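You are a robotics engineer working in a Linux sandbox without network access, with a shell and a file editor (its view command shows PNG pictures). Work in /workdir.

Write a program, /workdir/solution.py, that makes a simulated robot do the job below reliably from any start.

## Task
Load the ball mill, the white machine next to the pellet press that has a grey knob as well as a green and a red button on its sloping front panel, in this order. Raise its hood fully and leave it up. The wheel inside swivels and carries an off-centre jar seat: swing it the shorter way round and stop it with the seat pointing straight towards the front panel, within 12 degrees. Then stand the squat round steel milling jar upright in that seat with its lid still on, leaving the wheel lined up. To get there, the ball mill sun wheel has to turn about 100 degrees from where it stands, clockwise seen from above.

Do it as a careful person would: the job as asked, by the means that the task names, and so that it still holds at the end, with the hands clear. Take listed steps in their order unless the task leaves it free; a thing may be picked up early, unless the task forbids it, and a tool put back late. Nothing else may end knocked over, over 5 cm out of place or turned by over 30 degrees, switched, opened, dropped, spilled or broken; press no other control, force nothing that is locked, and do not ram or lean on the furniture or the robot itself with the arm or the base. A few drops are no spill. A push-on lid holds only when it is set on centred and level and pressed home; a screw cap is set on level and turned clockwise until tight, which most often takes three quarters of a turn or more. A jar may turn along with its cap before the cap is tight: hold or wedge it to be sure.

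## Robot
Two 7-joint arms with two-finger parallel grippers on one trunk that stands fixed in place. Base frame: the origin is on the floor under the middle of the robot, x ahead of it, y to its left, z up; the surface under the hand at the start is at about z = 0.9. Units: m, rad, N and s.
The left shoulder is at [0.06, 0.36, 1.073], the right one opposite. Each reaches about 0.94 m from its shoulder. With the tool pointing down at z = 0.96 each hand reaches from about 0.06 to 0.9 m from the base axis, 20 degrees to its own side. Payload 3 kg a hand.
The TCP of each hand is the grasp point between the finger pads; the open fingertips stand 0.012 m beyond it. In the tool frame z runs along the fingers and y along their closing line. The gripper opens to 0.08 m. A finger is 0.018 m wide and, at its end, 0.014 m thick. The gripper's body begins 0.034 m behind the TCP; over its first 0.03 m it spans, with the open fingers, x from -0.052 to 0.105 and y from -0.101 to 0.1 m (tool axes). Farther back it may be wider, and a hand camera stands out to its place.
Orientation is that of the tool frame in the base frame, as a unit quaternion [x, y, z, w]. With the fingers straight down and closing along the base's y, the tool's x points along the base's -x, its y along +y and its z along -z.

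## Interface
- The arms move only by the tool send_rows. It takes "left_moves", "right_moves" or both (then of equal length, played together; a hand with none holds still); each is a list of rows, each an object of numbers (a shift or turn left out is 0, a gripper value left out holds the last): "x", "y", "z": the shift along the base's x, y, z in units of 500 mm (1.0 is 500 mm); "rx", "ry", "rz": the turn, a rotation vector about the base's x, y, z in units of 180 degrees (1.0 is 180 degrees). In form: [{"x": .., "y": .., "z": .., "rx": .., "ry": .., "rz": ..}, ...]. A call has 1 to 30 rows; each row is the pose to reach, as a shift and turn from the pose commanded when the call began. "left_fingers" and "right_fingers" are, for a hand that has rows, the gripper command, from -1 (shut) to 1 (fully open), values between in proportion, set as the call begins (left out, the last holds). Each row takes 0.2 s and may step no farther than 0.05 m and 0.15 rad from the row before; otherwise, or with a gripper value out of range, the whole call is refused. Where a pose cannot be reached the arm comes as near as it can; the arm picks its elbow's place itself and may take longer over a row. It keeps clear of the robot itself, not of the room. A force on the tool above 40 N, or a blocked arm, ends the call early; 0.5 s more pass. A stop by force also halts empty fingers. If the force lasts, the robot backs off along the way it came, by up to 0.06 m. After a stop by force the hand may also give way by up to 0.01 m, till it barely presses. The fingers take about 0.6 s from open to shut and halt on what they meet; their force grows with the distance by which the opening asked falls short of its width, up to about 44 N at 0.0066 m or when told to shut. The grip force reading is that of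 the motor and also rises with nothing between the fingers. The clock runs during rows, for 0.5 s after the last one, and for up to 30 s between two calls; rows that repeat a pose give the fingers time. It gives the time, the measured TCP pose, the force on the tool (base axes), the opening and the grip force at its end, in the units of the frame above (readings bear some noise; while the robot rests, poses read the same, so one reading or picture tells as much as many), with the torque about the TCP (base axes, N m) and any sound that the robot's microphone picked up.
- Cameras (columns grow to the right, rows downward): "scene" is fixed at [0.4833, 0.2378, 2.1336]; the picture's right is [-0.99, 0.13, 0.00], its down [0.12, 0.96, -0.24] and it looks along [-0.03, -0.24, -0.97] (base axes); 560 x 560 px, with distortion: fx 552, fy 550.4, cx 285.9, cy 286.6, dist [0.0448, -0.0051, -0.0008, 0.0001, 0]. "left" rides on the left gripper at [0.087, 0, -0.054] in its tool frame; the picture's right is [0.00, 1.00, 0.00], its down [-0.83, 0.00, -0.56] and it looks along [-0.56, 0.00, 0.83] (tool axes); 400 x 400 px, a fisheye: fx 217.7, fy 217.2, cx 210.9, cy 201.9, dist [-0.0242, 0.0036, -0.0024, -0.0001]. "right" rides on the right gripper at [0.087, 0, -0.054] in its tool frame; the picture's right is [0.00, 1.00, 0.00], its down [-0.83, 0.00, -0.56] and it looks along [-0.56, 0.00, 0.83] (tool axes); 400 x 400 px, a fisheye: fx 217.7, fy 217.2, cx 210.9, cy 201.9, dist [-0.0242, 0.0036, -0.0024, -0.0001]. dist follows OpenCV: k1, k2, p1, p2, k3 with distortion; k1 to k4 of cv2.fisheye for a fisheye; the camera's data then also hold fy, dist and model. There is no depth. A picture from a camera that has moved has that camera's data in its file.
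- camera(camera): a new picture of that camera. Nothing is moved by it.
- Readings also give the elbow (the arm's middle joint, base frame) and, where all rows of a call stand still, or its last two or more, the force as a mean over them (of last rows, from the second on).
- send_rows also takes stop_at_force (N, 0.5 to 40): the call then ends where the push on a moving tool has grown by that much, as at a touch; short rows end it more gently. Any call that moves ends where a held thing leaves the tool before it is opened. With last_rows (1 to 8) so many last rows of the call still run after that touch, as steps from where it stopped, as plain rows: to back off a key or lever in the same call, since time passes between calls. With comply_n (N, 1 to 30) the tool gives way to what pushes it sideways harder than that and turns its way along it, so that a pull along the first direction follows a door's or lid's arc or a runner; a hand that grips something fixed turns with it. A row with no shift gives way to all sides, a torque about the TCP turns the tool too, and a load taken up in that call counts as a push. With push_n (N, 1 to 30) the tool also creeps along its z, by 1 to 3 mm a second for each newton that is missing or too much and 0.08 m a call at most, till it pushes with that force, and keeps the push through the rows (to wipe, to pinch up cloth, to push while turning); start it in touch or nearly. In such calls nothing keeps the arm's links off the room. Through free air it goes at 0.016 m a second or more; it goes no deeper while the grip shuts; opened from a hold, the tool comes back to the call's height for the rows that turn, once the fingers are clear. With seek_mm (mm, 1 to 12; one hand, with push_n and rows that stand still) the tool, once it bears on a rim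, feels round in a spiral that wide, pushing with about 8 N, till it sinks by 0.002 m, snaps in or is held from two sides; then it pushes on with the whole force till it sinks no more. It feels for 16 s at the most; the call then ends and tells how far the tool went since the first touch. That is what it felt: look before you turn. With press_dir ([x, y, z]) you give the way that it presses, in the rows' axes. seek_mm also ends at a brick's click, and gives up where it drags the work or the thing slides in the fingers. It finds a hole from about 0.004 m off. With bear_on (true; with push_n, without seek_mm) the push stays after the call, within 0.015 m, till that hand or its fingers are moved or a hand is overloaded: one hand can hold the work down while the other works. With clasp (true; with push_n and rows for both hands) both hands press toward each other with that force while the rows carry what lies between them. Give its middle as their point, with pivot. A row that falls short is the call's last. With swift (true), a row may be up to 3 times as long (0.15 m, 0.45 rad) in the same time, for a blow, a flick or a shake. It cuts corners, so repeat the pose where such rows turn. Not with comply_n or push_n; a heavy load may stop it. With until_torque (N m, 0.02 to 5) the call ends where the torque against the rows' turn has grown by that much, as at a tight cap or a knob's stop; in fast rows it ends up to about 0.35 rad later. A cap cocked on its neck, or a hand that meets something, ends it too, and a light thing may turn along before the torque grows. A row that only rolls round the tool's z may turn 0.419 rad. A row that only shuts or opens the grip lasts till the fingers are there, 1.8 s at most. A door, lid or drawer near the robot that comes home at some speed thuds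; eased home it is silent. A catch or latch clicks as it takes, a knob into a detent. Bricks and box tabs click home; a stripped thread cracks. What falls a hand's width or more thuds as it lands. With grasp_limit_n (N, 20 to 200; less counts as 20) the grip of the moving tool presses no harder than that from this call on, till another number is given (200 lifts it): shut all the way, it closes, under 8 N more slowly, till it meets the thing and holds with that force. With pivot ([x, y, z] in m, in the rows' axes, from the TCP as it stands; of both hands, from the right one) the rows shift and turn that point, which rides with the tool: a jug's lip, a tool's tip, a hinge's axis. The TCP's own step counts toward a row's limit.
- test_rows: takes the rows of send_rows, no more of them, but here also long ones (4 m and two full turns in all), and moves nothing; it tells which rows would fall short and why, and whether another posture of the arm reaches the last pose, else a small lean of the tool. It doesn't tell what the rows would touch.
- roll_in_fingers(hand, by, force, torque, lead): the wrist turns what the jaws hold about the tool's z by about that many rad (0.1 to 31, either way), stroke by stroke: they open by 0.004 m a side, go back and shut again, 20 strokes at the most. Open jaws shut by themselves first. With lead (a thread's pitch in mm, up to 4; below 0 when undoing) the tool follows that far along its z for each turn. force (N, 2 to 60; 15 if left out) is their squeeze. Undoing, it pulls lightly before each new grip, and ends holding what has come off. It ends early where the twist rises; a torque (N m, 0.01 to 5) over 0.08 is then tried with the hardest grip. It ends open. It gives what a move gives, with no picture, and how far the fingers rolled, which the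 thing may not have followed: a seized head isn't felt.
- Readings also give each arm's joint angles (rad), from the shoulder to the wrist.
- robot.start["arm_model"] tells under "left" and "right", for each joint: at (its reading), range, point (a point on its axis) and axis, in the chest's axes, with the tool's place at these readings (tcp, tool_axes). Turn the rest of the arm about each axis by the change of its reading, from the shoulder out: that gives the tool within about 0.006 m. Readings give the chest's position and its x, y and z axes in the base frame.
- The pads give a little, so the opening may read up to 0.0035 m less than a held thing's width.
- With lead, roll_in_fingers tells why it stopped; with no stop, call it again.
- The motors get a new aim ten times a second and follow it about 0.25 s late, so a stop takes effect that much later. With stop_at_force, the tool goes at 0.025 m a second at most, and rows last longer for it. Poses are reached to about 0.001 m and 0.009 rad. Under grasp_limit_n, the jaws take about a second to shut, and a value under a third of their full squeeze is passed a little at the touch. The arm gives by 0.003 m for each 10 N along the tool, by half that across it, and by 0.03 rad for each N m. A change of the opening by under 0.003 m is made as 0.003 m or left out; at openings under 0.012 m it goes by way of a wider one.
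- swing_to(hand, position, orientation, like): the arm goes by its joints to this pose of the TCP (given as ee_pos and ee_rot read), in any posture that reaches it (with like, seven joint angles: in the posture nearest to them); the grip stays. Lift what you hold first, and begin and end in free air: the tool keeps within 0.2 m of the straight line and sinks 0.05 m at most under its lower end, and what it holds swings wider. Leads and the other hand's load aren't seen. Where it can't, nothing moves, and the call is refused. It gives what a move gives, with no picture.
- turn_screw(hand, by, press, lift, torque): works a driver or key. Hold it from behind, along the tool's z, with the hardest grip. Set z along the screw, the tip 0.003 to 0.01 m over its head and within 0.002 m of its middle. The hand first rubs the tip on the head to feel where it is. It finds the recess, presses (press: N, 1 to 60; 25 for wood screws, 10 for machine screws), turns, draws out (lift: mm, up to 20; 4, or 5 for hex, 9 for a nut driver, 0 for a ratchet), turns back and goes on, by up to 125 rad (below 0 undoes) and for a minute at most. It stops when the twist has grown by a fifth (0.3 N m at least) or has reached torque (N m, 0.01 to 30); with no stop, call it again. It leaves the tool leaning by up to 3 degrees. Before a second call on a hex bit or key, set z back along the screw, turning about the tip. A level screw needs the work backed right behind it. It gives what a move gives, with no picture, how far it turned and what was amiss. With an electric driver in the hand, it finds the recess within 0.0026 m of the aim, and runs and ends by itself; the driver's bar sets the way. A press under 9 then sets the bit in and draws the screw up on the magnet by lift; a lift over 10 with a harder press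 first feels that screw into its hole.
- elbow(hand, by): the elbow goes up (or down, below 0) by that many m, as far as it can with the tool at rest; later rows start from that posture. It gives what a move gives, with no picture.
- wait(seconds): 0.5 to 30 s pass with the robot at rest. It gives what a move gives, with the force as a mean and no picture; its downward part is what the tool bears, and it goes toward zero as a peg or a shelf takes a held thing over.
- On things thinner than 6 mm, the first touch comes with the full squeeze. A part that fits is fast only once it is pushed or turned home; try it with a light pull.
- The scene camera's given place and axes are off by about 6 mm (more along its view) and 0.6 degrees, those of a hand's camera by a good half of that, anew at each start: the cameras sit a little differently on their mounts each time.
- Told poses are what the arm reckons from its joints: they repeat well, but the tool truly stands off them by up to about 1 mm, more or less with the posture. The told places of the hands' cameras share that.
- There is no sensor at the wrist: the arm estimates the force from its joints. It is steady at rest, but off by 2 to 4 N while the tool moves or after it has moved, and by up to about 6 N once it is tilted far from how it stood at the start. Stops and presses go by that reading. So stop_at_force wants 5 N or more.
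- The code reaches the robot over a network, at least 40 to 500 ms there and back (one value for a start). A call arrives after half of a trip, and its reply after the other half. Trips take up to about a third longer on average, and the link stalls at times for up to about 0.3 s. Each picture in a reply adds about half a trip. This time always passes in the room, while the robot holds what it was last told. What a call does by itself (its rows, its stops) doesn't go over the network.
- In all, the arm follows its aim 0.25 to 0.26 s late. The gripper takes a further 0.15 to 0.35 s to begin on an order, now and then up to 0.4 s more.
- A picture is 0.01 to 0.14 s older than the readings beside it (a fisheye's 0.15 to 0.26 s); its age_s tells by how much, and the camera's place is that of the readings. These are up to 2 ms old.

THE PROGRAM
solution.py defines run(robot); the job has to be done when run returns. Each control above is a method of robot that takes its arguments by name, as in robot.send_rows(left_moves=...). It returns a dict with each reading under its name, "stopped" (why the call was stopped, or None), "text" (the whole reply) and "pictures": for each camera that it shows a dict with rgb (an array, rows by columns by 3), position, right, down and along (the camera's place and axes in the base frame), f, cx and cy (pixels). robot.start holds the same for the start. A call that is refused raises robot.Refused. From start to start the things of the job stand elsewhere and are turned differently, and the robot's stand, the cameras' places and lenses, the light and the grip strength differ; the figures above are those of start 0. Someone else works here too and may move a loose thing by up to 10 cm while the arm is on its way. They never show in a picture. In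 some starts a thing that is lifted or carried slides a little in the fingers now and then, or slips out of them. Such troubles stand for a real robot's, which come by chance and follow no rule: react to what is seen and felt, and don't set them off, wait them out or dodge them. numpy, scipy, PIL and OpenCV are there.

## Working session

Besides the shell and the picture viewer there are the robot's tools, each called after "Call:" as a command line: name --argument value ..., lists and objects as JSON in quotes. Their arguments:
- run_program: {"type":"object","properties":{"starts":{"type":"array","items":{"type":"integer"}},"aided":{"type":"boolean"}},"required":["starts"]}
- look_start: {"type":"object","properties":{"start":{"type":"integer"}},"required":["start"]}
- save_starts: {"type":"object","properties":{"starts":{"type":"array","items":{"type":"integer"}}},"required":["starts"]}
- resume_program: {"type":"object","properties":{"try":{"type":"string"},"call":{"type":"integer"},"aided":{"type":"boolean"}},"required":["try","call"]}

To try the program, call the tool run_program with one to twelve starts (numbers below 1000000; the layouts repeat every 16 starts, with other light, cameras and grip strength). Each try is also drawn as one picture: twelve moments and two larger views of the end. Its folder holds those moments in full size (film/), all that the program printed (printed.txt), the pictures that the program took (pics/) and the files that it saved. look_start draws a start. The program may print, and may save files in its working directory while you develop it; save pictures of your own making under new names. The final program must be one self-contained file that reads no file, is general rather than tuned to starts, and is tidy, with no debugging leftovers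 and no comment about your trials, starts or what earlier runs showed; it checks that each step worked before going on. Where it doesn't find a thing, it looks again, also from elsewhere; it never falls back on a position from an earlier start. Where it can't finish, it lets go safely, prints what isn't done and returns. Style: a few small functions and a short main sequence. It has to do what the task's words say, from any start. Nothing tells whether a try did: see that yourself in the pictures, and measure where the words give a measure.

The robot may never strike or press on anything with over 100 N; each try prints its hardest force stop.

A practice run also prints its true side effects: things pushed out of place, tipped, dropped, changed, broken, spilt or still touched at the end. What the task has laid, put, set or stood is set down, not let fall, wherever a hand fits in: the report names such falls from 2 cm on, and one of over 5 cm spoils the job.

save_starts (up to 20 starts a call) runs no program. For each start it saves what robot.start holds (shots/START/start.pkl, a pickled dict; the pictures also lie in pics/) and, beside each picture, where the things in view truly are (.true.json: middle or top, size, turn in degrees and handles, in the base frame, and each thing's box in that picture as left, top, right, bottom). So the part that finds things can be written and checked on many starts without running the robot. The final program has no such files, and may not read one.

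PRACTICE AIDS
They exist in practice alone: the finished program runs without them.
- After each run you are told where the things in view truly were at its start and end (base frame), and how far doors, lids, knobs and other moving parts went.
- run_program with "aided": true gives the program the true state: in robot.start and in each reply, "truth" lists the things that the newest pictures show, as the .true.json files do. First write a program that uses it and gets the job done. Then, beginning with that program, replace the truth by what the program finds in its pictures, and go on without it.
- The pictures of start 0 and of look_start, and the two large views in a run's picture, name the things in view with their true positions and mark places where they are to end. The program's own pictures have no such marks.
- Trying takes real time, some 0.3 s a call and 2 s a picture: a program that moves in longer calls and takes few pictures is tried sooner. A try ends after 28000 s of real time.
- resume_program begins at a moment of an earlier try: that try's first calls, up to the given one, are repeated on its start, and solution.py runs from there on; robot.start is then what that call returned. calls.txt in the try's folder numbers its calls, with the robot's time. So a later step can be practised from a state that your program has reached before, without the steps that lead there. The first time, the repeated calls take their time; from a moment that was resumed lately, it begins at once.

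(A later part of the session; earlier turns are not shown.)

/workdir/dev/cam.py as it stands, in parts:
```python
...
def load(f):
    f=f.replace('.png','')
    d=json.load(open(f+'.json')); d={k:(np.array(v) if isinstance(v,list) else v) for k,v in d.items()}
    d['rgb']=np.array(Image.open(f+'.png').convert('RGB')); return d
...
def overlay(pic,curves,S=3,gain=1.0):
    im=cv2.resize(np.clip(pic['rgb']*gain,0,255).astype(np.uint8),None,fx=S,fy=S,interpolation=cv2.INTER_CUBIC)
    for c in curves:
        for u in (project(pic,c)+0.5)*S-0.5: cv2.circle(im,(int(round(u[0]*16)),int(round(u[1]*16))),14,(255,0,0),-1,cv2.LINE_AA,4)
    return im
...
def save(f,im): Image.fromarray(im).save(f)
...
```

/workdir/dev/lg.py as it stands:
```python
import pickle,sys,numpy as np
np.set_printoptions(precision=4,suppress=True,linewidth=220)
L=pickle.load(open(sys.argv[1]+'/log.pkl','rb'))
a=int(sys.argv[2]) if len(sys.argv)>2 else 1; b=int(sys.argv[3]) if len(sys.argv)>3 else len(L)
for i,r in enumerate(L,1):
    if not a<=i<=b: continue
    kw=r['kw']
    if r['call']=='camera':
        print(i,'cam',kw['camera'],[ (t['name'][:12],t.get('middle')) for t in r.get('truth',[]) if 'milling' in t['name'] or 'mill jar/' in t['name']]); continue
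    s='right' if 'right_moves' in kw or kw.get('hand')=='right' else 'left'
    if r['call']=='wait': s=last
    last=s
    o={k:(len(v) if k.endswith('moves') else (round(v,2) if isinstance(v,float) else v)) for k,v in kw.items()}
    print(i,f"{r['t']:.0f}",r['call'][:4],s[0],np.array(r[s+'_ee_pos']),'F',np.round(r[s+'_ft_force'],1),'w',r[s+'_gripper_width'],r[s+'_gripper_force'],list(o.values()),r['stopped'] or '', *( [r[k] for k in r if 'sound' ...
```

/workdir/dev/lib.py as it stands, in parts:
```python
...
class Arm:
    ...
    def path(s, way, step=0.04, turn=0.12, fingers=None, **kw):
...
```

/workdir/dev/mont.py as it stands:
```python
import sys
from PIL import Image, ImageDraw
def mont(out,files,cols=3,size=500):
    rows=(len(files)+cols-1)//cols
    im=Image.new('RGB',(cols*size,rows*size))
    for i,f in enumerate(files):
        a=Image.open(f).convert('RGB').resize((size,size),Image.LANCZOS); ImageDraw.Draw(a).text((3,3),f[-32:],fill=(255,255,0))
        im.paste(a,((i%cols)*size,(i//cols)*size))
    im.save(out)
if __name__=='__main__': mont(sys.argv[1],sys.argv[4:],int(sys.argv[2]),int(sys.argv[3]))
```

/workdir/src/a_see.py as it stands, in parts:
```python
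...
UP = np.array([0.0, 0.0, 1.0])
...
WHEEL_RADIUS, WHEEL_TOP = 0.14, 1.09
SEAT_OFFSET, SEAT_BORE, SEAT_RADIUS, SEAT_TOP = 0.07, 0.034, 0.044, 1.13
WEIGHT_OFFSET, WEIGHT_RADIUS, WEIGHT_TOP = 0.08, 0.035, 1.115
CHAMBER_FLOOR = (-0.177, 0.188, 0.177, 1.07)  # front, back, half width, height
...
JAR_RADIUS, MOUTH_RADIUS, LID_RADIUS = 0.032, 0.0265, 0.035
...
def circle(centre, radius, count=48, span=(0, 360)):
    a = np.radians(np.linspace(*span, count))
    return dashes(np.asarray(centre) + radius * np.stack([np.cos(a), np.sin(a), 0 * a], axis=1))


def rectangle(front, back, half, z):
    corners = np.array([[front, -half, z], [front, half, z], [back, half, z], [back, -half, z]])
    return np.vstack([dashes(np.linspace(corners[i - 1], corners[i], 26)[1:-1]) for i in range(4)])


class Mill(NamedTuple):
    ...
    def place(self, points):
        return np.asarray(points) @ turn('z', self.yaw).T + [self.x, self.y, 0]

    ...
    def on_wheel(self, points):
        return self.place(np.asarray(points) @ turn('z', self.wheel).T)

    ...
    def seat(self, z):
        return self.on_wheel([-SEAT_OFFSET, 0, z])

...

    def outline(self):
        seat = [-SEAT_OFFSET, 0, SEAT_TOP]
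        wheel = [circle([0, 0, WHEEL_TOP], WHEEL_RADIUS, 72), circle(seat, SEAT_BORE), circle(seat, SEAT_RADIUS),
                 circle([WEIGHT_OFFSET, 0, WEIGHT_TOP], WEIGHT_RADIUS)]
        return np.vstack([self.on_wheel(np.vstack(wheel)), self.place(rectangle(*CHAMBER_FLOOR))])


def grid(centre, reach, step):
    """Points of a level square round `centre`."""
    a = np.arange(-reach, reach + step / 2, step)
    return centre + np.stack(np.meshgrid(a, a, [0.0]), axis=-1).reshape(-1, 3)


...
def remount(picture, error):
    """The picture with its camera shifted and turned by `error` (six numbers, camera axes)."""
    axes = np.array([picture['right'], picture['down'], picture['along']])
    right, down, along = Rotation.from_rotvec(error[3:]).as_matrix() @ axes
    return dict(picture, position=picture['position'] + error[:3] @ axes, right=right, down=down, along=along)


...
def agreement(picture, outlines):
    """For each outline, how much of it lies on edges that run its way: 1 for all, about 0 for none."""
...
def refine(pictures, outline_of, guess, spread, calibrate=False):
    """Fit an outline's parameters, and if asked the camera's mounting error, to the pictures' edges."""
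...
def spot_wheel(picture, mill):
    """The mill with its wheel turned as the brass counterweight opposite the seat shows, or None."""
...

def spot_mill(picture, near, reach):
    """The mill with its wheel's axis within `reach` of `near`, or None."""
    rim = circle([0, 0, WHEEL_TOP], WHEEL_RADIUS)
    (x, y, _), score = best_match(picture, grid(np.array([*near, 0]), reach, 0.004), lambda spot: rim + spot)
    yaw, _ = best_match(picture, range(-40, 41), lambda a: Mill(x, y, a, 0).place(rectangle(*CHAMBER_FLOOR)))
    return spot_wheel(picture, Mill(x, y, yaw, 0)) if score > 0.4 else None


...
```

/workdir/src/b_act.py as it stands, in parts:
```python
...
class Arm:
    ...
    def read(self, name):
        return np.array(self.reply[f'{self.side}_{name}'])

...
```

```bash
cd /workdir && for s in 1 3 6 14; do echo "== $s"; cat runs/030_start$s/notes.txt | cut -c1-190; done
```

```text
== 1
[18] survey left [  0.6111   0.1297  -0.0621 100.1232] [ 0.0001 -0.0029 -0.0008 -0.0044  0.0002 -0.0006] [0.74 0.68 0.75]
[21] hood at 0.0 degrees 0.63
[30] hood at 72.0 degrees 0.63
[34] stopped in row 14 (left hand): the force on the tool changed by as much as was asked; the commanded pose now lies on the row's line, as far along as the tool got None
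[38] hood at 103.0 degrees 0.80
[51] survey left [ 0.6108  0.1297 -0.2821  1.7629] [-0.0002 -0.0033 -0.0004 -0.0045  0.0001 -0.0025] [0.67 0.52 0.66]
[54] spot True [ 0.2458 -0.1298  0.9   ] 0.98
[59] spot True [ 0.2501 -0.1298  0.9   ] 0.91
[60] grasp left [ 0.2489 -0.1296  0.9   ] 0.03
[65] spot True [ 0.2503 -0.1296  0.9   ] 0.91
[73] held [0.0012 0.0027 0.0942] [0.001 0.003 0.   ] 0.53
[80] spot True [0.5395 0.1279 1.09  ] 0.71
[80] seated [0.5398 0.1272 1.09  ] 2.2952471578696265
[82] Done
== 3
[18] survey left [  0.7105   0.2293   0.1077 100.0615] [-0.0021  0.0003  0.002  -0.0059  0.0003  0.0022] [0.74 0.67 0.72]
[21] hood at 0.0 degrees 0.58
[30] hood at 73.5 degrees 0.64
[34] stopped in row 14 (left hand): the force on the tool changed by as much as was asked; the commanded pose now lies on the row's line, as far along as the tool got None
[38] hood at 103.0 degrees 0.81
[51] survey left [ 0.71    0.2291 -0.0317  2.2991] [-0.0027 -0.0004  0.0025 -0.0057 -0.0008  0.0013] [0.67 0.49 0.65]
[54] spot True [ 0.4019 -0.1269  0.9   ] 0.96
[59] spot True [ 0.4085 -0.1335  0.9   ] 0.95
[60] grasp left [ 0.4084 -0.133   0.9   ] 0.03
[65] spot True [ 0.4084 -0.133   0.9   ] 0.75
[70] None pop, thud
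[73] spot False [ 0.4291 -0.1527  0.9   ] 0.99
[74] grasp left [ 0.4299 -0.1548  0.9   ] 0.027041391128992124
[79] spot False [ 0.4312 -0.1561  0.9   ] 0.99
[85] spot True [ 0.4305 -0.1558  0.9   ] 0.86
[91] None snap
[104] survey left [ 0.7099  0.2286 -0.2821  2.2111] [-0.0025 -0.0003  0.0024 -0.0063  0.0015 -0.003 ] [0.66 0.49 0.65]
[107] spot True [ 0.425  -0.1469  0.9   ] 0.96
[112] spot True [ 0.4297 -0.1565  0.9   ] 0.92
[113] grasp left [ 0.4291 -0.1556  0.9   ] 0.03
[118] spot True [ 0.4305 -0.1556  0.9   ] 0.96
[126] held [ 0.002  -0.0021 -0.0255] [ 0.002 -0.002  0.   ] 0.41
[133] spot True [0.6386 0.2249 1.09  ] 0.67
[144] survey left [ 0.7103  0.2289 -0.1037  2.3176] [-0.0026  0.0002  0.0024 -0.0074  0.0001  0.0008] [0.57 0.43 0.57]
[147] spot True [0.7739 0.2331 1.09  ] 0.9
[150] spot True [0.6425 0.2263 1.09  ] 0.62
[150] grasp left None -1.0
[153] spot True [0.6403 0.2262 1.09  ] 0.75
[153] seated [0.6402 0.2259 1.09  ] 2.5325267988880227
[155] Done
== 6
[18] survey left [  0.7115   0.0821   0.2821 100.1884] [ 0.0045 -0.003   0.0003  0.0004 -0.0026 -0.0009] [0.76 0.69 0.73]
[21] hood at 0.0 degrees 0.55
[30] hood at 68.5 degrees 0.59
[34] stopped in row 14 (left hand): the force on the tool changed by as much as was asked; the commanded pose now lies on the row's line, as far along as the tool got None
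[38] hood at 103.0 degrees 0.79
[51] survey left [0.7116 0.0821 0.2064 0.7383] [ 0.0043 -0.0033  0.0008  0.0006 -0.0029 -0.0013] [0.65 0.52 0.64]
[54] spot True [ 0.5123 -0.1903  0.9   ] 0.97
[65] survey right [0.71   0.0814 0.0082 0.7016] [ 0.0039  0.0024  0.0031 -0.0018 -0.0013 -0.0006] [0.55 0.62 0.62]
[68] spot True [ 0.4977 -0.1794  0.9   ] 0.98
[69] grasp right [ 0.4977 -0.179   0.9   ] 0.008890406146959007
[74] spot True [ 0.4991 -0.179   0.9   ] 0.97
[96] survey left [ 0.71    0.0821  0.3047 -7.0515] [ 0.0009 -0.0018  0.0009 -0.0034 -0.0098 -0.0037] [0.42 0.41 0.46]
[98] stopped in row 7 (left hand): the force on the tool changed by as much as was asked; the commanded pose now lies on the row's line, as far along as the tool got None
[108] survey left [ 0.7086  0.0821  0.7173 -4.6094] [-0.0024 -0.0003  0.0013 -0.0082 -0.0174 -0.0012] [0.45 0.38 0.46]
[111] spot True [ 0.3791 -0.2312  0.9   ] 0.97
[116] spot True [ 0.3625 -0.2181  0.9   ] 0.95
[117] grasp left [ 0.3624 -0.2176  0.9   ] 0.03
[122] spot True [ 0.3624 -0.2203  0.9   ] 0.79
[130] held [ 0.0077 -0.0027  1.6755] [ 0.006 -0.002  0.   ] 0.27
[132] stopped in row 7 (left hand): the force on the tool changed by as much as was asked; the commanded pose now lies on the row's line, as far along as the tool got None
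[135] held [ 0.0074 -0.0054 -3.2064] [ 0.006 -0.001  0.   ] 0.26
[137] stopped in row 7 (left hand): the force on the tool changed by as much as was asked; the commanded pose now lies on the row's line, as far along as the tool got None
[140] held [ 0.0055 -0.0027 -1.1265] [ 0.006 -0.002  0.   ] 0.26
[142] stopped in row 8 (left hand): the force on the tool changed by as much as was asked; the commanded pose now lies on the row's line, as far along as the tool got None
[145] held [ 0.0074 -0.0067 -4.5588] [0.005 0.    0.   ] 0.25
[147] stopped in row 7 (left hand): the force on the tool changed by as much as was asked; the commanded pose now lies on the row's line, as far along as the tool got None
[150] held [ 0.0052 -0.0037 -2.3407] [0.001 0.001 0.   ] 0.25
[157] spot True [0.6388 0.0775 1.09  ] 0.72
[157] seated [0.6392 0.0781 1.09  ] 2.568466436884404
[159] Done
== 14
[18] survey left [  0.6611   0.0306   0.5252 100.2493] [0.0003 0.0009 0.001  0.002  0.0002 0.0033] [0.75 0.65 0.71]
[21] hood at 0.0 degrees 0.55
[30] hood at 71.0 degrees 0.73
[34] stopped in row 15 (left hand): the force on the tool changed by as much as was asked; the commanded pose now lies on the row's line, as far along as the tool got None
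[38] hood at 103.5 degrees 0.78
[51] survey left [0.6613 0.0307 0.0877 1.6087] [0.0005 0.0008 0.0012 0.0012 0.0008 0.    ] [0.63 0.51 0.59]
[54] spot True [ 0.3536 -0.3415  0.9   ] 0.98
[59] spot True [ 0.3583 -0.3197  0.9   ] 0.76
[60] grasp left [ 0.3601 -0.3214  0.9   ] 0.03
[65] spot True [ 0.3615 -0.3214  0.9   ] 0.76
[73] held [ 0.0007 -0.0011  0.0277] [-0.  0.  0.] 0.4
[79] spot True [0.5886 0.0286 1.09  ] 0.75
[79] seated [0.5899 0.0289 1.09  ] 1.3439351570391507
[81] Done
```

View /workdir/runs/030_start3/film.png

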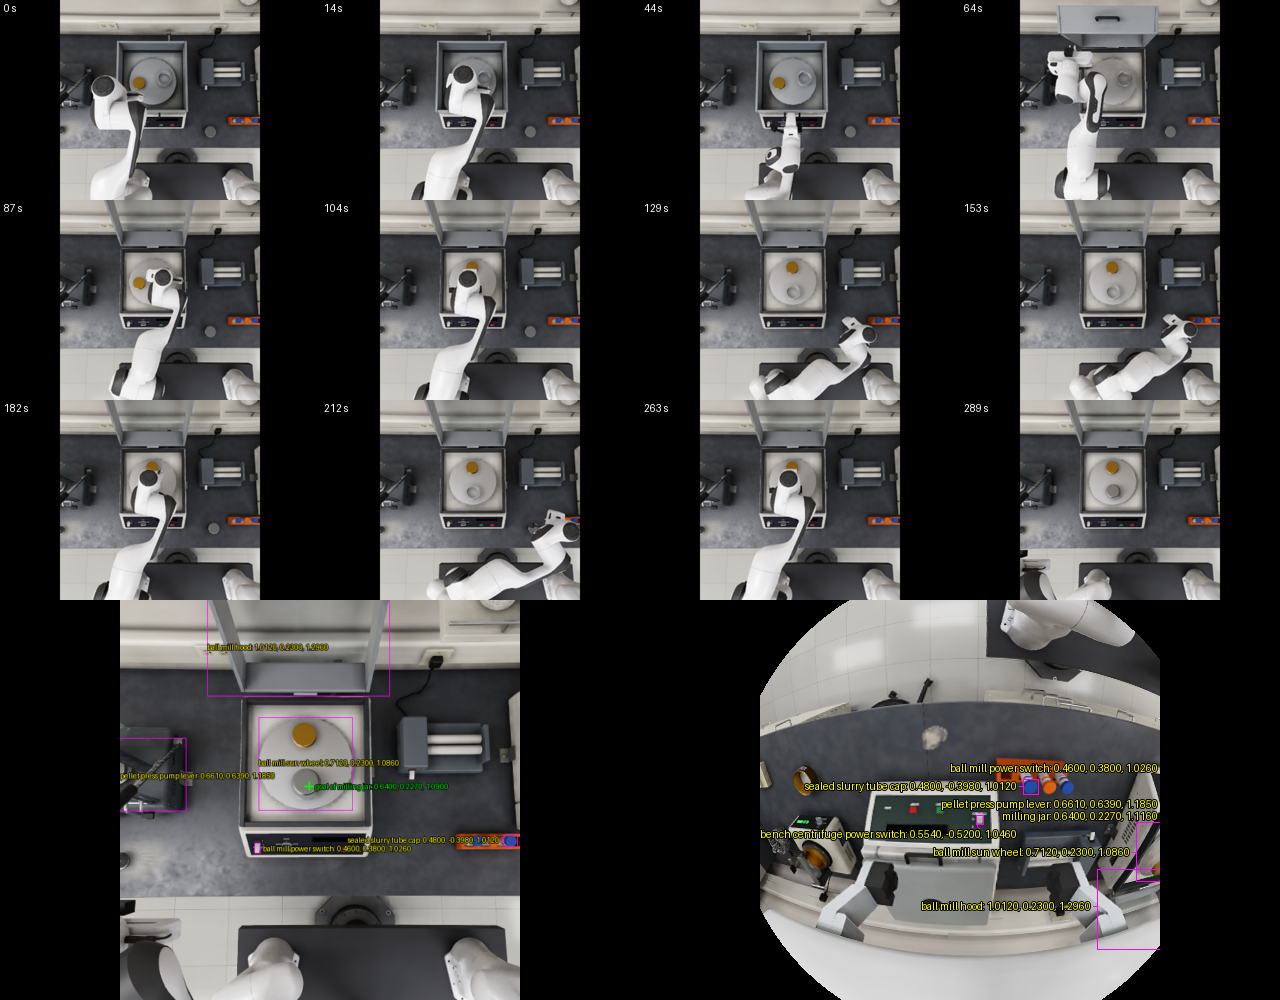

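```bash
cd /workdir && python3 dev/lg.py runs/030_start6 74 159 | grep -v " wait " | cut -c1-150; ls runs/030_start6/pics | grep png | tr '\n' ' '
```

```text
74 cam right [('milling jar', None), ('milling jar ', None)]
75 167 send r [ 0.4983 -0.1786  1.0095] F [-0.2  0.3  0.6] w 0.0799 0.1 [2, 1.0] 
76 171 send r [ 0.4988 -0.1787  0.9445] F [-0.2  0.7  0.3] w 0.0799 0.0 [17, 8] 
77 173 send r [ 0.4988 -0.1788  0.9446] F [-0.7  1.6  0.6] w 0.064 36.0 [4, 200, -1.0] 
78 176 send r [ 0.4986 -0.1795  1.05  ] F [-0.9 -0.2 -8.3] w 0.064 36.2 [6, -1.0] 
79 178 send r [ 0.4997 -0.1784  1.1889] F [-1.1  1.1 -9. ] w 0.064 36.0 [7, -1.0] 
000_left.png 000_right.png 000_scene.png 006_scene.png 011_left.png 015_left.png 019_left.png 023_left.png 027_left.png 040_left.png 051_left.png 062_left.png 066_left.png 070_left.png 073_scene.png 079_right.png 083_right.png 086_right.png 090_right.png 097_right.png 116_left.png 120_left.png 123_left.png 130_left.png 134_left.png 137_left.png 141_scene.png 146_left.png 153_left.png 162_left.png 167_left.png 173_left.png 178_left.png 184_left.png 192_left.png Traceback (most recent call last):
  File "/workdir/dev/lg.py", line 14, in <module>
    print(i,f"{r['t']:.0f}",r['call'][:4],s[0],np.array(r[s+'_ee_pos']),'F',np.round(r[s+'_ft_force'],1),'w',r[s+'_gripper_width'],r[s+'_gripper_force'],list(o.values()),r['stopped'] or '', *( [r[k] for k in r if 'sound' in k]))
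               ~^^^^^
KeyError: 't'
```

```bash
cd /workdir && cat > dev/lg.py <<'E'
import pickle,sys,numpy as np
np.set_printoptions(precision=4,suppress=True,linewidth=220)
L=pickle.load(open(sys.argv[1]+'/log.pkl','rb'))
a=int(sys.argv[2]) if len(sys.argv)>2 else 1; b=int(sys.argv[3]) if len(sys.argv)>3 else len(L)
for i,r in enumerate(L,1):
    if not a<=i<=b: continue
    kw=r['kw']
    if r['call']=='camera':
        print(i,'cam',kw['camera'],[ (t['name'][8:],t.get('centre'),t.get('tilt')) for t in r.get('truth',[]) if 'milling' in t['name']],[t['now'] for t in r.get('truth',[]) if 'sun wheel' in t['name']]); continue
    if r['call']=='wait': continue
    if r['call']=='test_rows': print(i,'test',r['text'][:80]); continue
    s='right' if 'right_moves' in kw or kw.get('hand')=='right' else 'left'
    o={k:(len(v) if k.endswith('moves') else (round(v,2) if isinstance(v,float) else v)) for k,v in kw.items()}
    print(i,f"{r['t']:.0f}",r['call'][:4],s[0],np.array(r[s+'_ee_pos']),'F',np.round(r[s+'_ft_force'],1),'w',r[s+'_gripper_width'],'el',np.round(r[s+'_elbow'],2),list(o.values()),(r['stopped'] or '')[:18], r.get('heard') or '')
E
python3 dev/lg.py runs/030_start6 79 159 | cut -c1-150; cd runs/030_start6/pics; python3 /workdir/dev/mont.py /workdir/dev/a.png 3 500 062_left.png 066_left.png 070_left.png 116_left.png 120_left.png 123_left.png
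```

```text
79 178 send r [ 0.4997 -0.1784  1.1889] F [-1.1  1.1 -9. ] w 0.064 el [ 0.06 -0.37  1.4 ] [7, -1.0]  
80 test every row is in reach
81 181 send r [ 0.4996 -0.1784  1.1899] F [-0.7  0.6 -5.7] w 0.064 el [ 0.05 -0.36  1.4 ] [7, -1.0]  
82 184 send r [ 0.3652 -0.2188  1.1892] F [ 0.9  0.1 -7.7] w 0.064 el [-0.07 -0.42  1.37] [8, -1.0]  
83 187 send r [ 0.3648 -0.2191  0.9602] F [-1.6  0.7 -6.3] w 0.064 el [-0.01 -0.39  1.39] [12, -1.0]  
84 190 send r [ 0.365  -0.2179  0.9446] F [-0.7  1.4 -3.4] w 0.064 el [ 0.   -0.39  1.39] [12, 14]  
85 192 send r [ 0.365  -0.218   0.9436] F [-0.9  0.3  0. ] w 0.0799 el [ 0.   -0.38  1.39] [4, 1.0]  
86 196 send r [ 0.3644 -0.2185  1.3629] F [ 0.   1.2 -2.3] w 0.0799 el [-0.03 -0.4   1.38] [11]  
87 199 send r [ 0.3107 -0.5386  1.4026] F [ 0.   0.4 -1.7] w 0.0799 el [-0.07 -0.42  1.37] [9]  
88 203 send l [0.626  0.0809 1.1986] F [0.1 1.  1.7] w 0.0799 el [0.24 0.36 1.35] [15, 1.0]  
90 cam left [('jar', [0.364, -0.219, 0.927], 0)] [0.5]
91 211 send l [0.6255 0.0812 1.2007] F [ 0.1  0.7 -1.2] w 0.0799 el [0.29 0.4  1.3 ] [22, 1.0]  
93 cam left [('jar', [0.364, -0.219, 0.927], 0)] [0.5]
94 216 send l [0.6254 0.0821 1.1997] F [2.4 0.8 0.7] w 0.0799 el [0.26 0.38 1.33] [11, 1.0]  
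96 cam left [('jar', [0.364, -0.219, 0.927], 0)] [0.5]
97 221 send l [0.6404 0.0901 1.1701] F [0.3 0.9 0. ] w 0.0548 el [0.22 0.4  1.36] [4, -0.3]  
98 223 send l [0.64   0.0909 1.1441] F [ 0.7 -0.5  2.7] w 0.027 el [0.22 0.41 1.35] [9, 8] stopped in row 7 ( 
99 225 send l [0.6404 0.0907 1.1997] F [ 1.7  2.2 -1.1] w 0.027 el [0.21 0.4  1.36] [3]  
100 228 send l [0.6248 0.0814 1.2005] F [ 2.1  1.8 -2.1] w 0.0799 el [0.24 0.36 1.34] [9, 1.0]  
102 cam left [('jar', [0.364, -0.219, 0.927], 0)] [0.5]
103 235 send l [0.6252 0.0821 1.1997] F [ 1.3  2.5 -1.7] w 0.0799 el [0.29 0.41 1.3 ] [22, 1.0]  
105 cam left [('jar', [0.364, -0.219, 0.927], 0)] [0.5]
106 240 send l [0.6248 0.081  1.2002] F [ 0.8  0.7 -0.7] w 0.0799 el [0.26 0.39 1.33] [11, 1.0]  
108 cam left [('jar', [0.364, -0.219, 0.927], 0)] [0.5]
109 244 send l [0.625  0.0814 1.2001] F [ 0.7  0.8 -0.7] w 0.0799 el [0.26 0.39 1.33] [1]  
110 248 send l [0.3097 0.5399 1.4033] F [ 2.9 -0.4  0.1] w 0.0799 el [-0.    0.59  1.29] [15]  
111 cam scene [('jar', [0.364, -0.219, 0.927], 0)] [0.5]
112 test every row is in reach
113 test every row is in reach
114 255 send l [ 0.3787 -0.2308  1.2296] F [ 3.1  2.9 -0.1] w 0.0799 el [0.12 0.15 1.32] [20]  
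116 cam left [('jar', [0.364, -0.219, 0.927], 0), ('jar cap', [0.364, -0.219, 0.962], 0)] [0.5]
117 test every row is in reach
118 259 send l [ 0.3623 -0.2169  1.1706] F [ 0.6  0.  -0.5] w 0.0799 el [0.1  0.18 1.34] [2]  
119 261 elbo l [ 0.3628 -0.2168  1.1701] F [-0.2  0.9 -0.9] w 0.0799 el [0.11 0.19 1.35] ['left', 0.3]  
120 263 send l [ 0.3621 -0.218   1.0497] F [1.1 0.1 2.4] w 0.0799 el [0.09 0.17 1.34] [4]  
122 cam left [('jar', [0.364, -0.219, 0.927], 0), ('jar cap', [0.364, -0.219, 0.962], 0)] [0.5]
123 266 send l [ 0.3625 -0.2204  1.0098] F [0.2 0.3 1.5] w 0.0799 el [0.09 0.16 1.33] [2, 1.0]  
124 271 send l [ 0.3624 -0.2202  0.9449] F [ 1.5  0.6 -0.1] w 0.0799 el [0.08 0.13 1.31] [17, 8]  
125 274 send l [ 0.3624 -0.2201  0.9449] F [-0.6  1.3 -0.6] w 0.064 el [0.08 0.13 1.31] [4, 200, -1.0]  
126 276 send l [ 0.3625 -0.2204  1.0497] F [ 2.4  1.3 -6.7] w 0.064 el [0.08 0.16 1.33] [6, -1.0]  
127 278 send l [ 0.3629 -0.2202  1.1886] F [ 1.4  1.9 -7.7] w 0.064 el [0.09 0.17 1.34] [7, -1.0]  
128 283 send l [0.6383 0.0866 1.1902] F [ 0.5 -0.3 -5.9] w 0.064 el [0.18 0.22 1.34] [21, -1.0]  
130 cam left [('jar', [0.638, 0.086, 1.169], 0), ('jar cap', [0.638, 0.086, 1.204], 0)] [0.5]
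131 287 send l [0.6469 0.0834 1.1817] F [ 1.5  1.4 -7. ] w 0.064 el [0.19 0.22 1.34] [1, -1.0]  
132 289 send l [0.6461 0.0827 1.1771] F [ 0.4  2.  -5.1] w 0.064 el [0.19 0.22 1.34] [25, 10] stopped in row 7 ( 
133 290 send l [0.6482 0.083  1.189 ] F [ 0.5  0.7 -5.4] w 0.064 el [0.19 0.22 1.34] [1, -1.0]  
135 cam left [('jar', [0.647, 0.083, 1.168], 0), ('jar cap', [0.647, 0.083, 1.203], 0)] [0.5]
136 294 send l [0.6413 0.0863 1.1822] F [ 1.5  2.1 -4.3] w 0.064 el [0.18 0.22 1.34] [1, -1.0]  
137 296 send l [0.641  0.0857 1.1775] F [ 0.7  0.3 -3.6] w 0.064 el [0.18 0.22 1.34] [25, 10] stopped in row 7 ( 
138 297 send l [0.6415 0.0856 1.1886] F [ 1.1  2.2 -6.1] w 0.064 el [0.18 0.22 1.34] [1, -1.0]  
140 cam left [('jar', [0.64, 0.085, 1.168], 0), ('jar cap', [0.641, 0.085, 1.203], 0)] [0.5]
141 301 send l [0.645  0.0845 1.1823] F [ 0.7  1.7 -4.7] w 0.064 el [0.19 0.22 1.34] [1, -1.0]  
142 303 send l [0.6449 0.0842 1.1774] F [ 0.8  1.8 -5.2] w 0.064 el [0.18 0.21 1.34] [25, 10] stopped in row 8 ( 
143 305 send l [0.6454 0.0845 1.189 ] F [ 2.2  2.  -6.3] w 0.064 el [0.19 0.22 1.34] [1, -1.0]  
145 cam left [('jar', [0.644, 0.084, 1.168], 0), ('jar cap', [0.644, 0.084, 1.203], 0)] [0.5]
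146 308 send l [0.6429 0.0865 1.1815] F [ 1.4  1.7 -4. ] w 0.064 el [0.18 0.22 1.34] [1, -1.0]  
147 310 send l [0.6433 0.0869 1.1775] F [ 2.1  1.5 -4.1] w 0.064 el [0.18 0.21 1.34] [25, 10] stopped in row 7 ( 
148 312 send l [0.6432 0.088  1.189 ] F [ 1.6  1.4 -7.7] w 0.064 el [0.18 0.22 1.34] [1, -1.0]  
150 cam left [('jar', [0.642, 0.088, 1.168], 0), ('jar cap', [0.643, 0.088, 1.203], 0)] [0.5]
151 315 send l [0.642  0.0842 1.1816] F [ 2.7  1.9 -5.6] w 0.064 el [0.18 0.21 1.34] [1, -1.0]  
152 321 send l [0.6409 0.0834 1.1448] F [ 1.4  2.1 -3.5] w 0.064 el [0.18 0.21 1.34] [25, 10]  
153 322 send l [0.641  0.0833 1.1438] F [ 1.2  2.4 -4.5] w 0.064 el [0.18 0.21 1.34] [1, 10]  
154 324 send l [0.6411 0.0832 1.1439] F [1.4 2.8 0.4] w 0.0799 el [0.18 0.21 1.34] [4, 1.0]  
155 326 send l [0.6407 0.0832 1.2292] F [ 2.2  0.9 -2.8] w 0.0799 el [0.19 0.22 1.33] [5]  
157 cam left [('jar', [0.638, 0.081, 1.116], 0), ('jar cap', [0.638, 0.081, 1.152], 0)] [-1.1]
158 330 send l [0.6407 0.0834 1.2301] F [ 1.8  1.3 -2.7] w 0.0799 el [0.19 0.22 1.33] [1]  
159 334 send l [0.3097 0.5399 1.4023] F [ 0.9  0.9 -1.2] w 0.0799 el [-0.03  0.57  1.31] [15]  
```

View /workdir/dev/a.png

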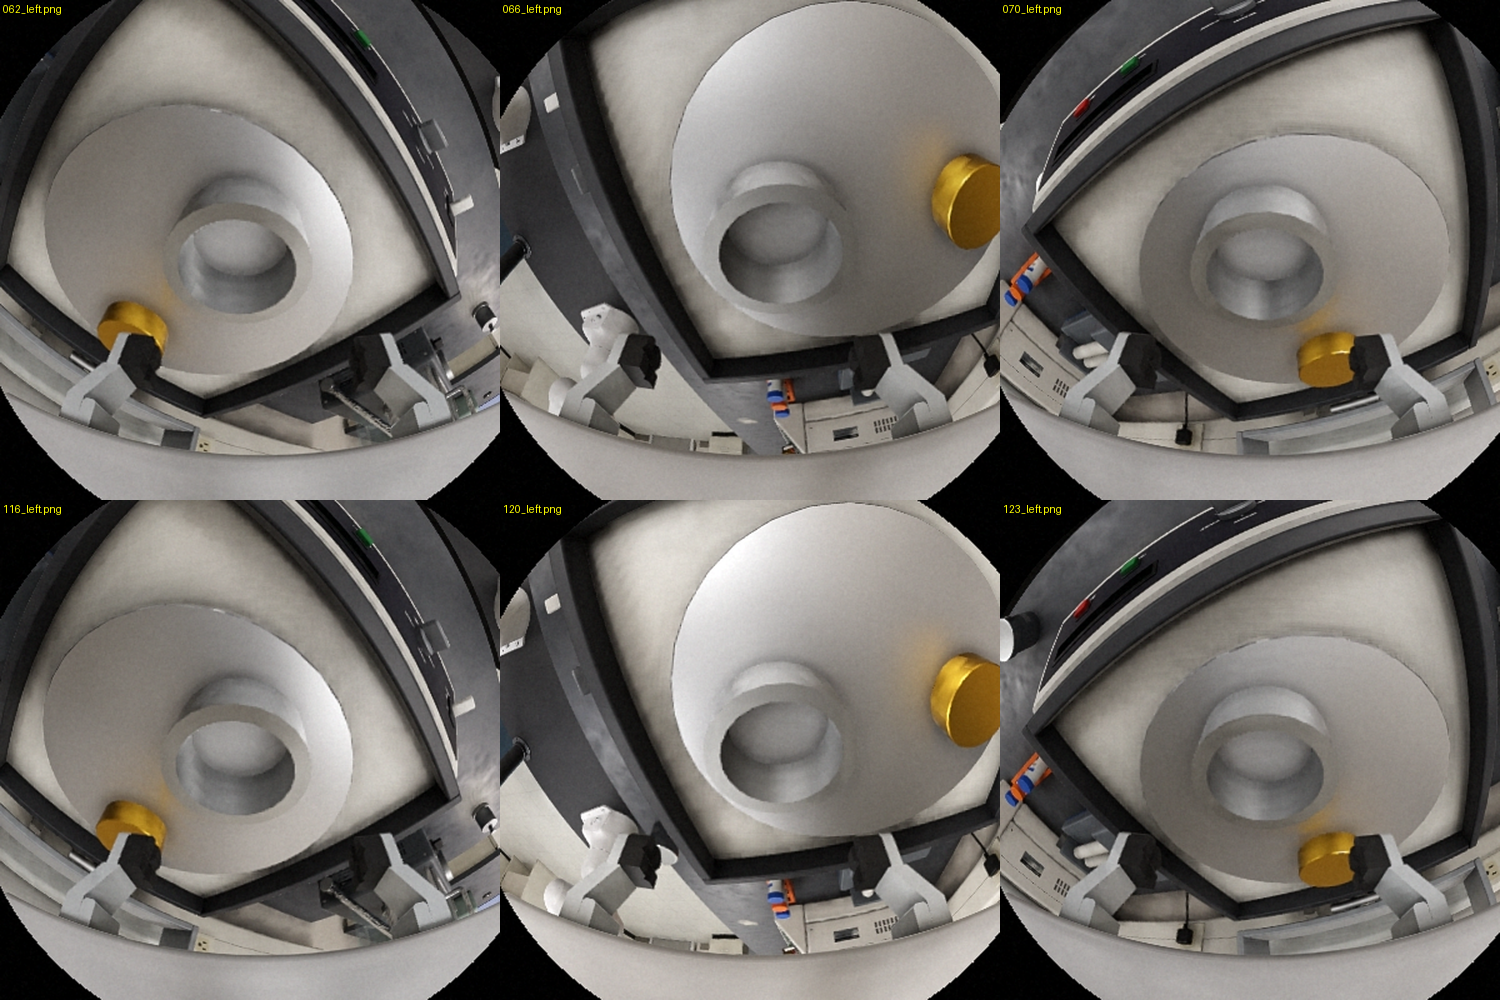

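```bash
cd /workdir && cat > dev/ds.py <<'E'
"""offline access to the pictures of spied runs"""
import sys; sys.path.insert(0,'/workdir/dev')
import cam, pickle, glob, re, builtins
exec(open('/workdir/src/a_see.py').read())
np.set_printoptions(precision=4,suppress=True,linewidth=200)
def pics(run):
    L=pickle.load(open(f'{run}/log.pkl','rb')); F=sorted(f for f in glob.glob(f'{run}/pics/*.png') if '/000_' not in f)
    C=[i for i,r in enumerate(L) if r['call']=='camera']
    out={}
    for i,f in zip(C,F[-len(C):]):
        assert L[i]['kw']['camera'] in f
        out[i+1]=(f,{t['name']:t for t in L[i].get('truth',[])},L[i-1])
    return out
def notes(run):
    return [(int(m[1]),m[2]) for m in (re.match(r'\[(\d+)\] (.*)',l) for l in open(f'{run}/notes.txt')) if m]
def arrays(s): return [np.array(a.split(),float) for a in re.findall(r'\[([-\d.e+ ]+)\]',s)]
def state(run,n,side):
    """mill and camera error known before call n"""
    mill=None; err=np.zeros(6)
    for k,s in notes(run):
        if k<n and s.startswith('survey'):
            a=arrays(s); mill=Mill(*a[0])
            if side in s: err=a[1]
    return mill,err
E
cat > dev/s1.py <<'E'
exec(open('/workdir/dev/ds.py').read())
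run='runs/030_start6'; P=pics(run)
for n in (51,96,108):
    mill,err=state(run,n,'left')
    print(n, spot_wheel(remount(cam.load(P[n][0]),err),mill))
ims=[]
for run,n in (('runs/030_start3',133),('runs/030_start1',80),('runs/030_start3',65),('runs/030_start14',59),('runs/030_start14',65),('runs/030_start14',73)):
    f,T,r=pics(run)[n]; mill,err=state(run,n,'left'); p=remount(cam.load(f),err)
    c=np.array(T['milling jar']['centre'])+0.0435*UP
    ims.append(cv2.resize(cam.overlay(p,[circle(c,LID_RADIUS,20)[:,0]],S=3,gain=1.2)[250:1050,200:1000],(600,600),interpolation=cv2.INTER_AREA))
cam.save('dev/a.png',np.vstack([np.hstack(ims[:3]),np.hstack(ims[3:])]))
E
python3 dev/s1.py
```

```text
51 Mill(x=np.float64(0.7115), y=np.float64(0.0821), yaw=np.float64(0.2821), wheel=-1)
96 Mill(x=np.float64(0.71), y=np.float64(0.0814), yaw=np.float64(0.0082), wheel=-8)
108 Mill(x=np.float64(0.71), y=np.float64(0.0821), yaw=np.float64(0.3047), wheel=-7)
```

View /workdir/dev/a.png

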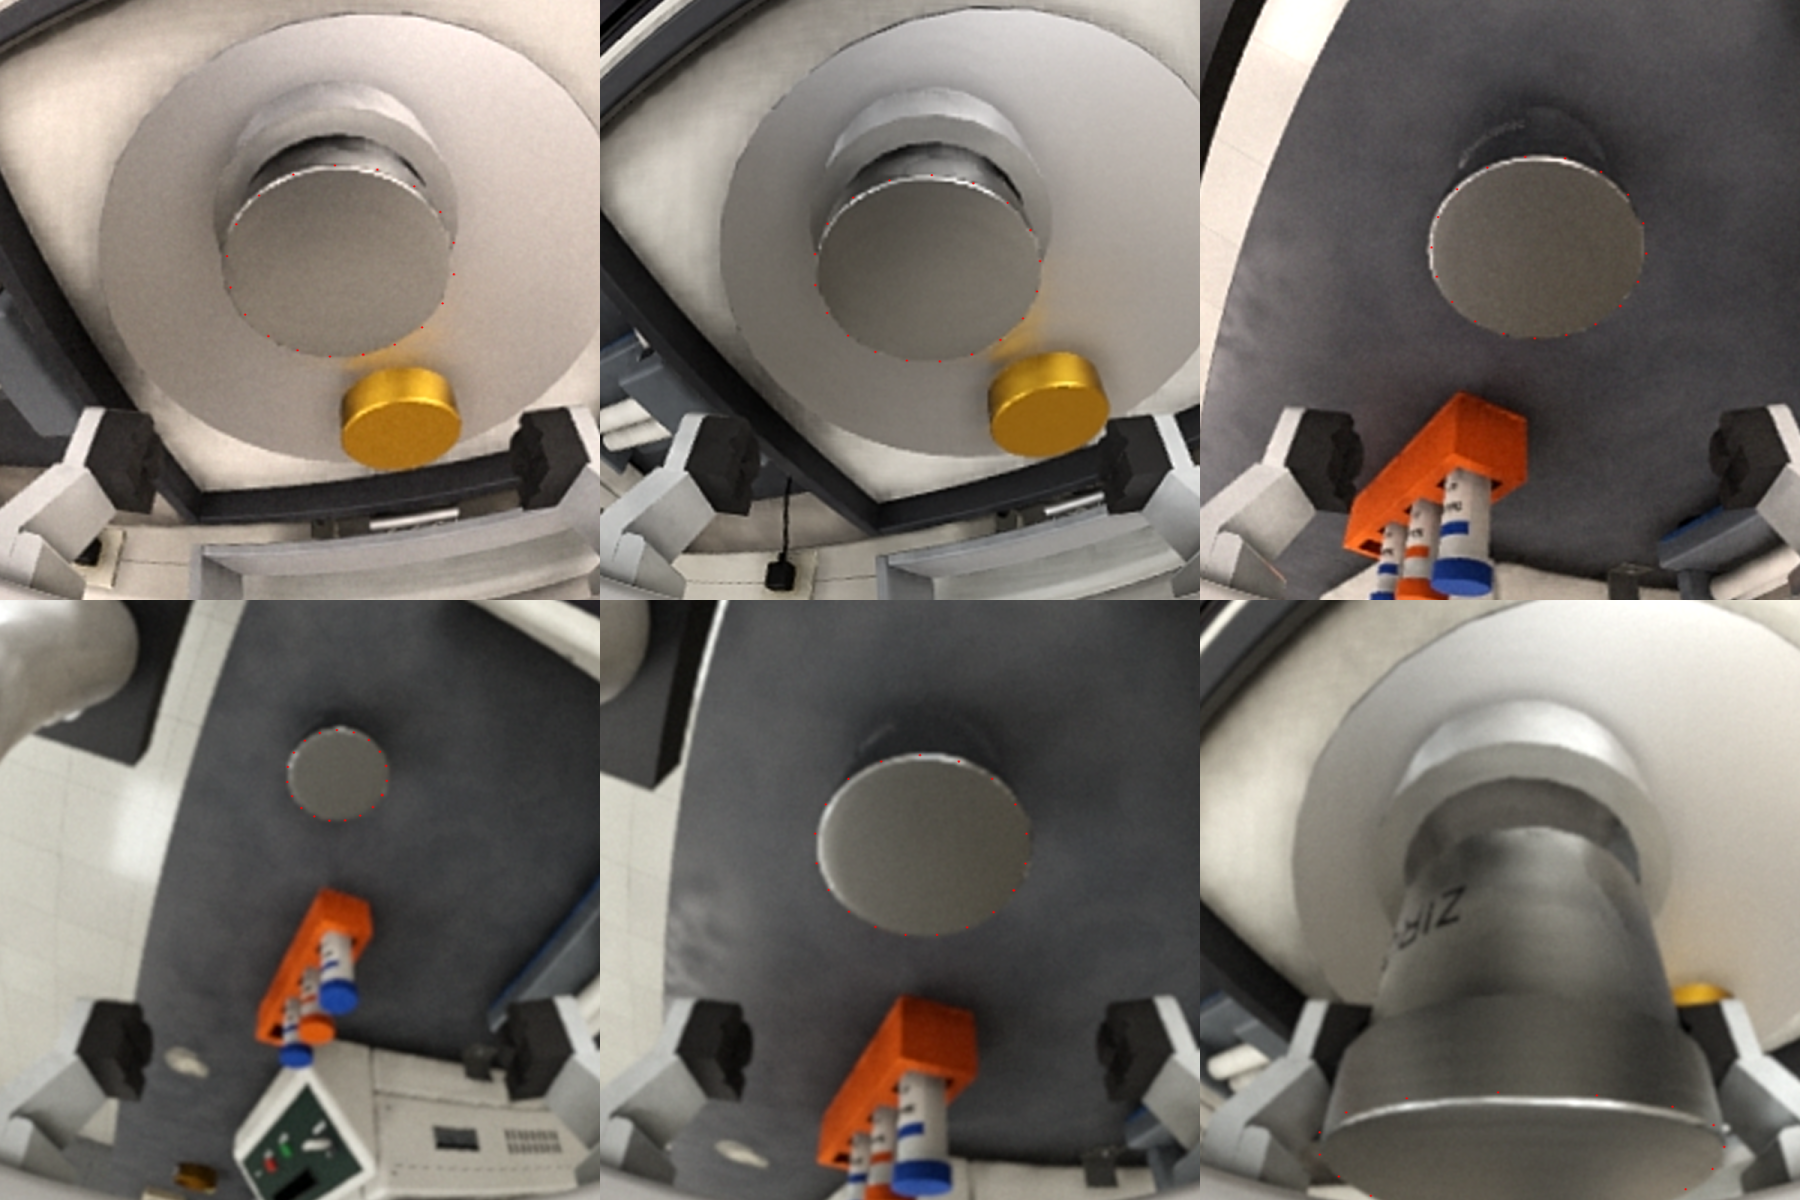

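```bash
cd /workdir && python3 - <<'E'
s=open('src/a_see.py').read()
a=s.index("    def outline(self):"); b=s.index("def grid(")
s=s[:a]+'''    def seat_outline(self):
        return np.vstack([circle(self.seat(SEAT_TOP), radius) for radius in (SEAT_BORE, SEAT_RADIUS)])

    def outline(self):
        wheel = [circle([0, 0, WHEEL_TOP], WHEEL_RADIUS, 72), circle([WEIGHT_OFFSET, 0, WEIGHT_TOP], WEIGHT_RADIUS)]
        return np.vstack([self.seat_outline(), self.on_wheel(np.vstack(wheel)), self.place(rectangle(*CHAMBER_FLOOR))])


'''+s[b:]
a=s.index("def spot_mill")
s=s[:a]+'''def measure_mill(pictures, mill):
    """The mill and the camera's mounting error that best fit the pictures, and how well the seat then agrees."""
    rough = spot_wheel(pictures[-1], mill) or mill
    guesses = [rough._replace(wheel=rough.wheel + angle) for angle in np.arange(-20, 20.1, 1.0)]
    guess = guesses[np.argmax(sum(agreement(picture, [g.outline() for g in guesses]) for picture in pictures))]
    values, error = refine(pictures, lambda v: Mill(*v).outline(), guess, [0.01, 0.01, 3, 6], calibrate=True)
    mill = Mill(*values)
    return mill, error, np.mean([agreement(remount(picture, error), [mill.seat_outline()]) for picture in pictures])


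'''+s[a:]
open('src/a_see.py','w').write(s)
E
cat > dev/s2.py <<'E'
exec(open('/workdir/dev/ds.py').read())
from multiprocessing import Pool
def job(a):
    run,n,s=a; P=pics(run); side=s.split()[1]
    mill,err=state(run,n,side); T=P[n][1]
    W=[t for k in P for t in P[k][1].values() if 'sun wheel' in t['name']][0]['pivot']
    if mill is None: mill=Mill(W[0]+0.003,W[1]-0.003,1,100)
    ps=[remount(cam.load(P[k][0]),err) for k in (n-6,n-3,n)]
    m,e,sc=measure_mill(ps,mill)
    old=arrays(s); mo=Mill(*old[0])
    so=np.mean([agreement(remount(cam.load(P[k][0]),old[1]),[mo.seat_outline()]) for k in (n-6,n-3,n)])
    true=T['ball mill sun wheel']['now']; mt=Mill(W[0],W[1],0,true)
    return f"{run[5:]} {n} {side} seat err {np.round((m.seat(0)-mt.seat(0))[:2]*1000,1)} wheel {m.wheel+m.yaw-true:.1f} sc {sc:.2f} old {so:.2f} {np.round((mo.seat(0)-mt.seat(0))[:2]*1000,1)} cam {err+e}"
J=[(run,n,s) for p in sys.argv[1:] for run in sorted(glob.glob(f'runs/{p}_*')) for n,s in notes(run) if s.startswith('survey')]
with Pool(4) as p: print('\n'.join(p.map(job,J)))
E
nproc; time python3 dev/s2.py 030
```

```text
2
030_start1 18 left seat err [ 1.2 -0.2] wheel 0.1 sc 0.63 old 0.63 [ 1.2 -0.3] cam [ 0.0002 -0.0028 -0.0008 -0.0046  0.0003 -0.0006]
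030_start1 51 left seat err [ 0.8 -0.2] wheel -0.2 sc 0.67 old 0.67 [ 0.8 -0.2] cam [-0.0001 -0.0033 -0.0004 -0.0045  0.0006 -0.0032]
030_start14 18 left seat err [2.  0.7] wheel 0.7 sc 0.58 old 0.58 [2.  0.8] cam [0.0004 0.001  0.001  0.0018 0.0005 0.0031]
030_start14 51 left seat err [1.3 0.5] wheel 0.3 sc 0.62 old 0.62 [1.3 0.5] cam [ 0.0003  0.0008  0.0012  0.0012 -0.0006  0.0019]
030_start3 18 left seat err [ 0.7 -0.7] wheel 0.2 sc 0.63 old 0.63 [ 0.7 -0.7] cam [-0.0021  0.0004  0.002  -0.0061  0.0004  0.0023]
030_start3 51 left seat err [ 0.  -0.9] wheel 0.2 sc 0.66 old 0.65 [ 0. -1.] cam [-0.0029 -0.0004  0.0025 -0.0058 -0.0019  0.0032]
030_start3 104 left seat err [-0.1 -1. ] wheel -0.1 sc 0.64 old 0.64 [-0.1 -1.1] cam [-0.0025 -0.0002  0.0024 -0.0065  0.0005 -0.0011]
030_start3 144 left seat err [ 0.3 -1.1] wheel -0.2 sc 0.40 old 0.40 [ 0.3 -1. ] cam [-0.0023  0.0003  0.0024 -0.0075  0.0015 -0.0013]
030_start6 18 left seat err [2.1 2.2] wheel 0.5 sc 0.62 old 0.61 [2.1 2.2] cam [ 0.0046 -0.003   0.0003  0.0004 -0.0026 -0.0008]
030_start6 51 left seat err [1.6 1.6] wheel 0.4 sc 0.68 old 0.68 [1.6 1.6] cam [ 0.0043 -0.0033  0.0009  0.0007 -0.0027 -0.0014]
030_start6 65 right seat err [0.1 1.2] wheel 0.2 sc 0.67 old 0.67 [0.  1.1] cam [ 0.0039  0.0024  0.0031 -0.0017 -0.0013 -0.0008]
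030_start6 96 left seat err [1.4 1.9] wheel 0.4 sc 0.67 old 0.23 [ 0.5 10.9] cam [ 0.0045 -0.0032  0.0008  0.0007 -0.003  -0.002 ]
030_start6 108 left seat err [1.4 1.5] wheel 0.2 sc 0.65 old 0.19 [-1.2  7.5] cam [ 0.0047 -0.0032  0.0006  0.0004 -0.001  -0.0036]
real	0m5.680s
user	0m9.869s
sys	0m0.645s
```

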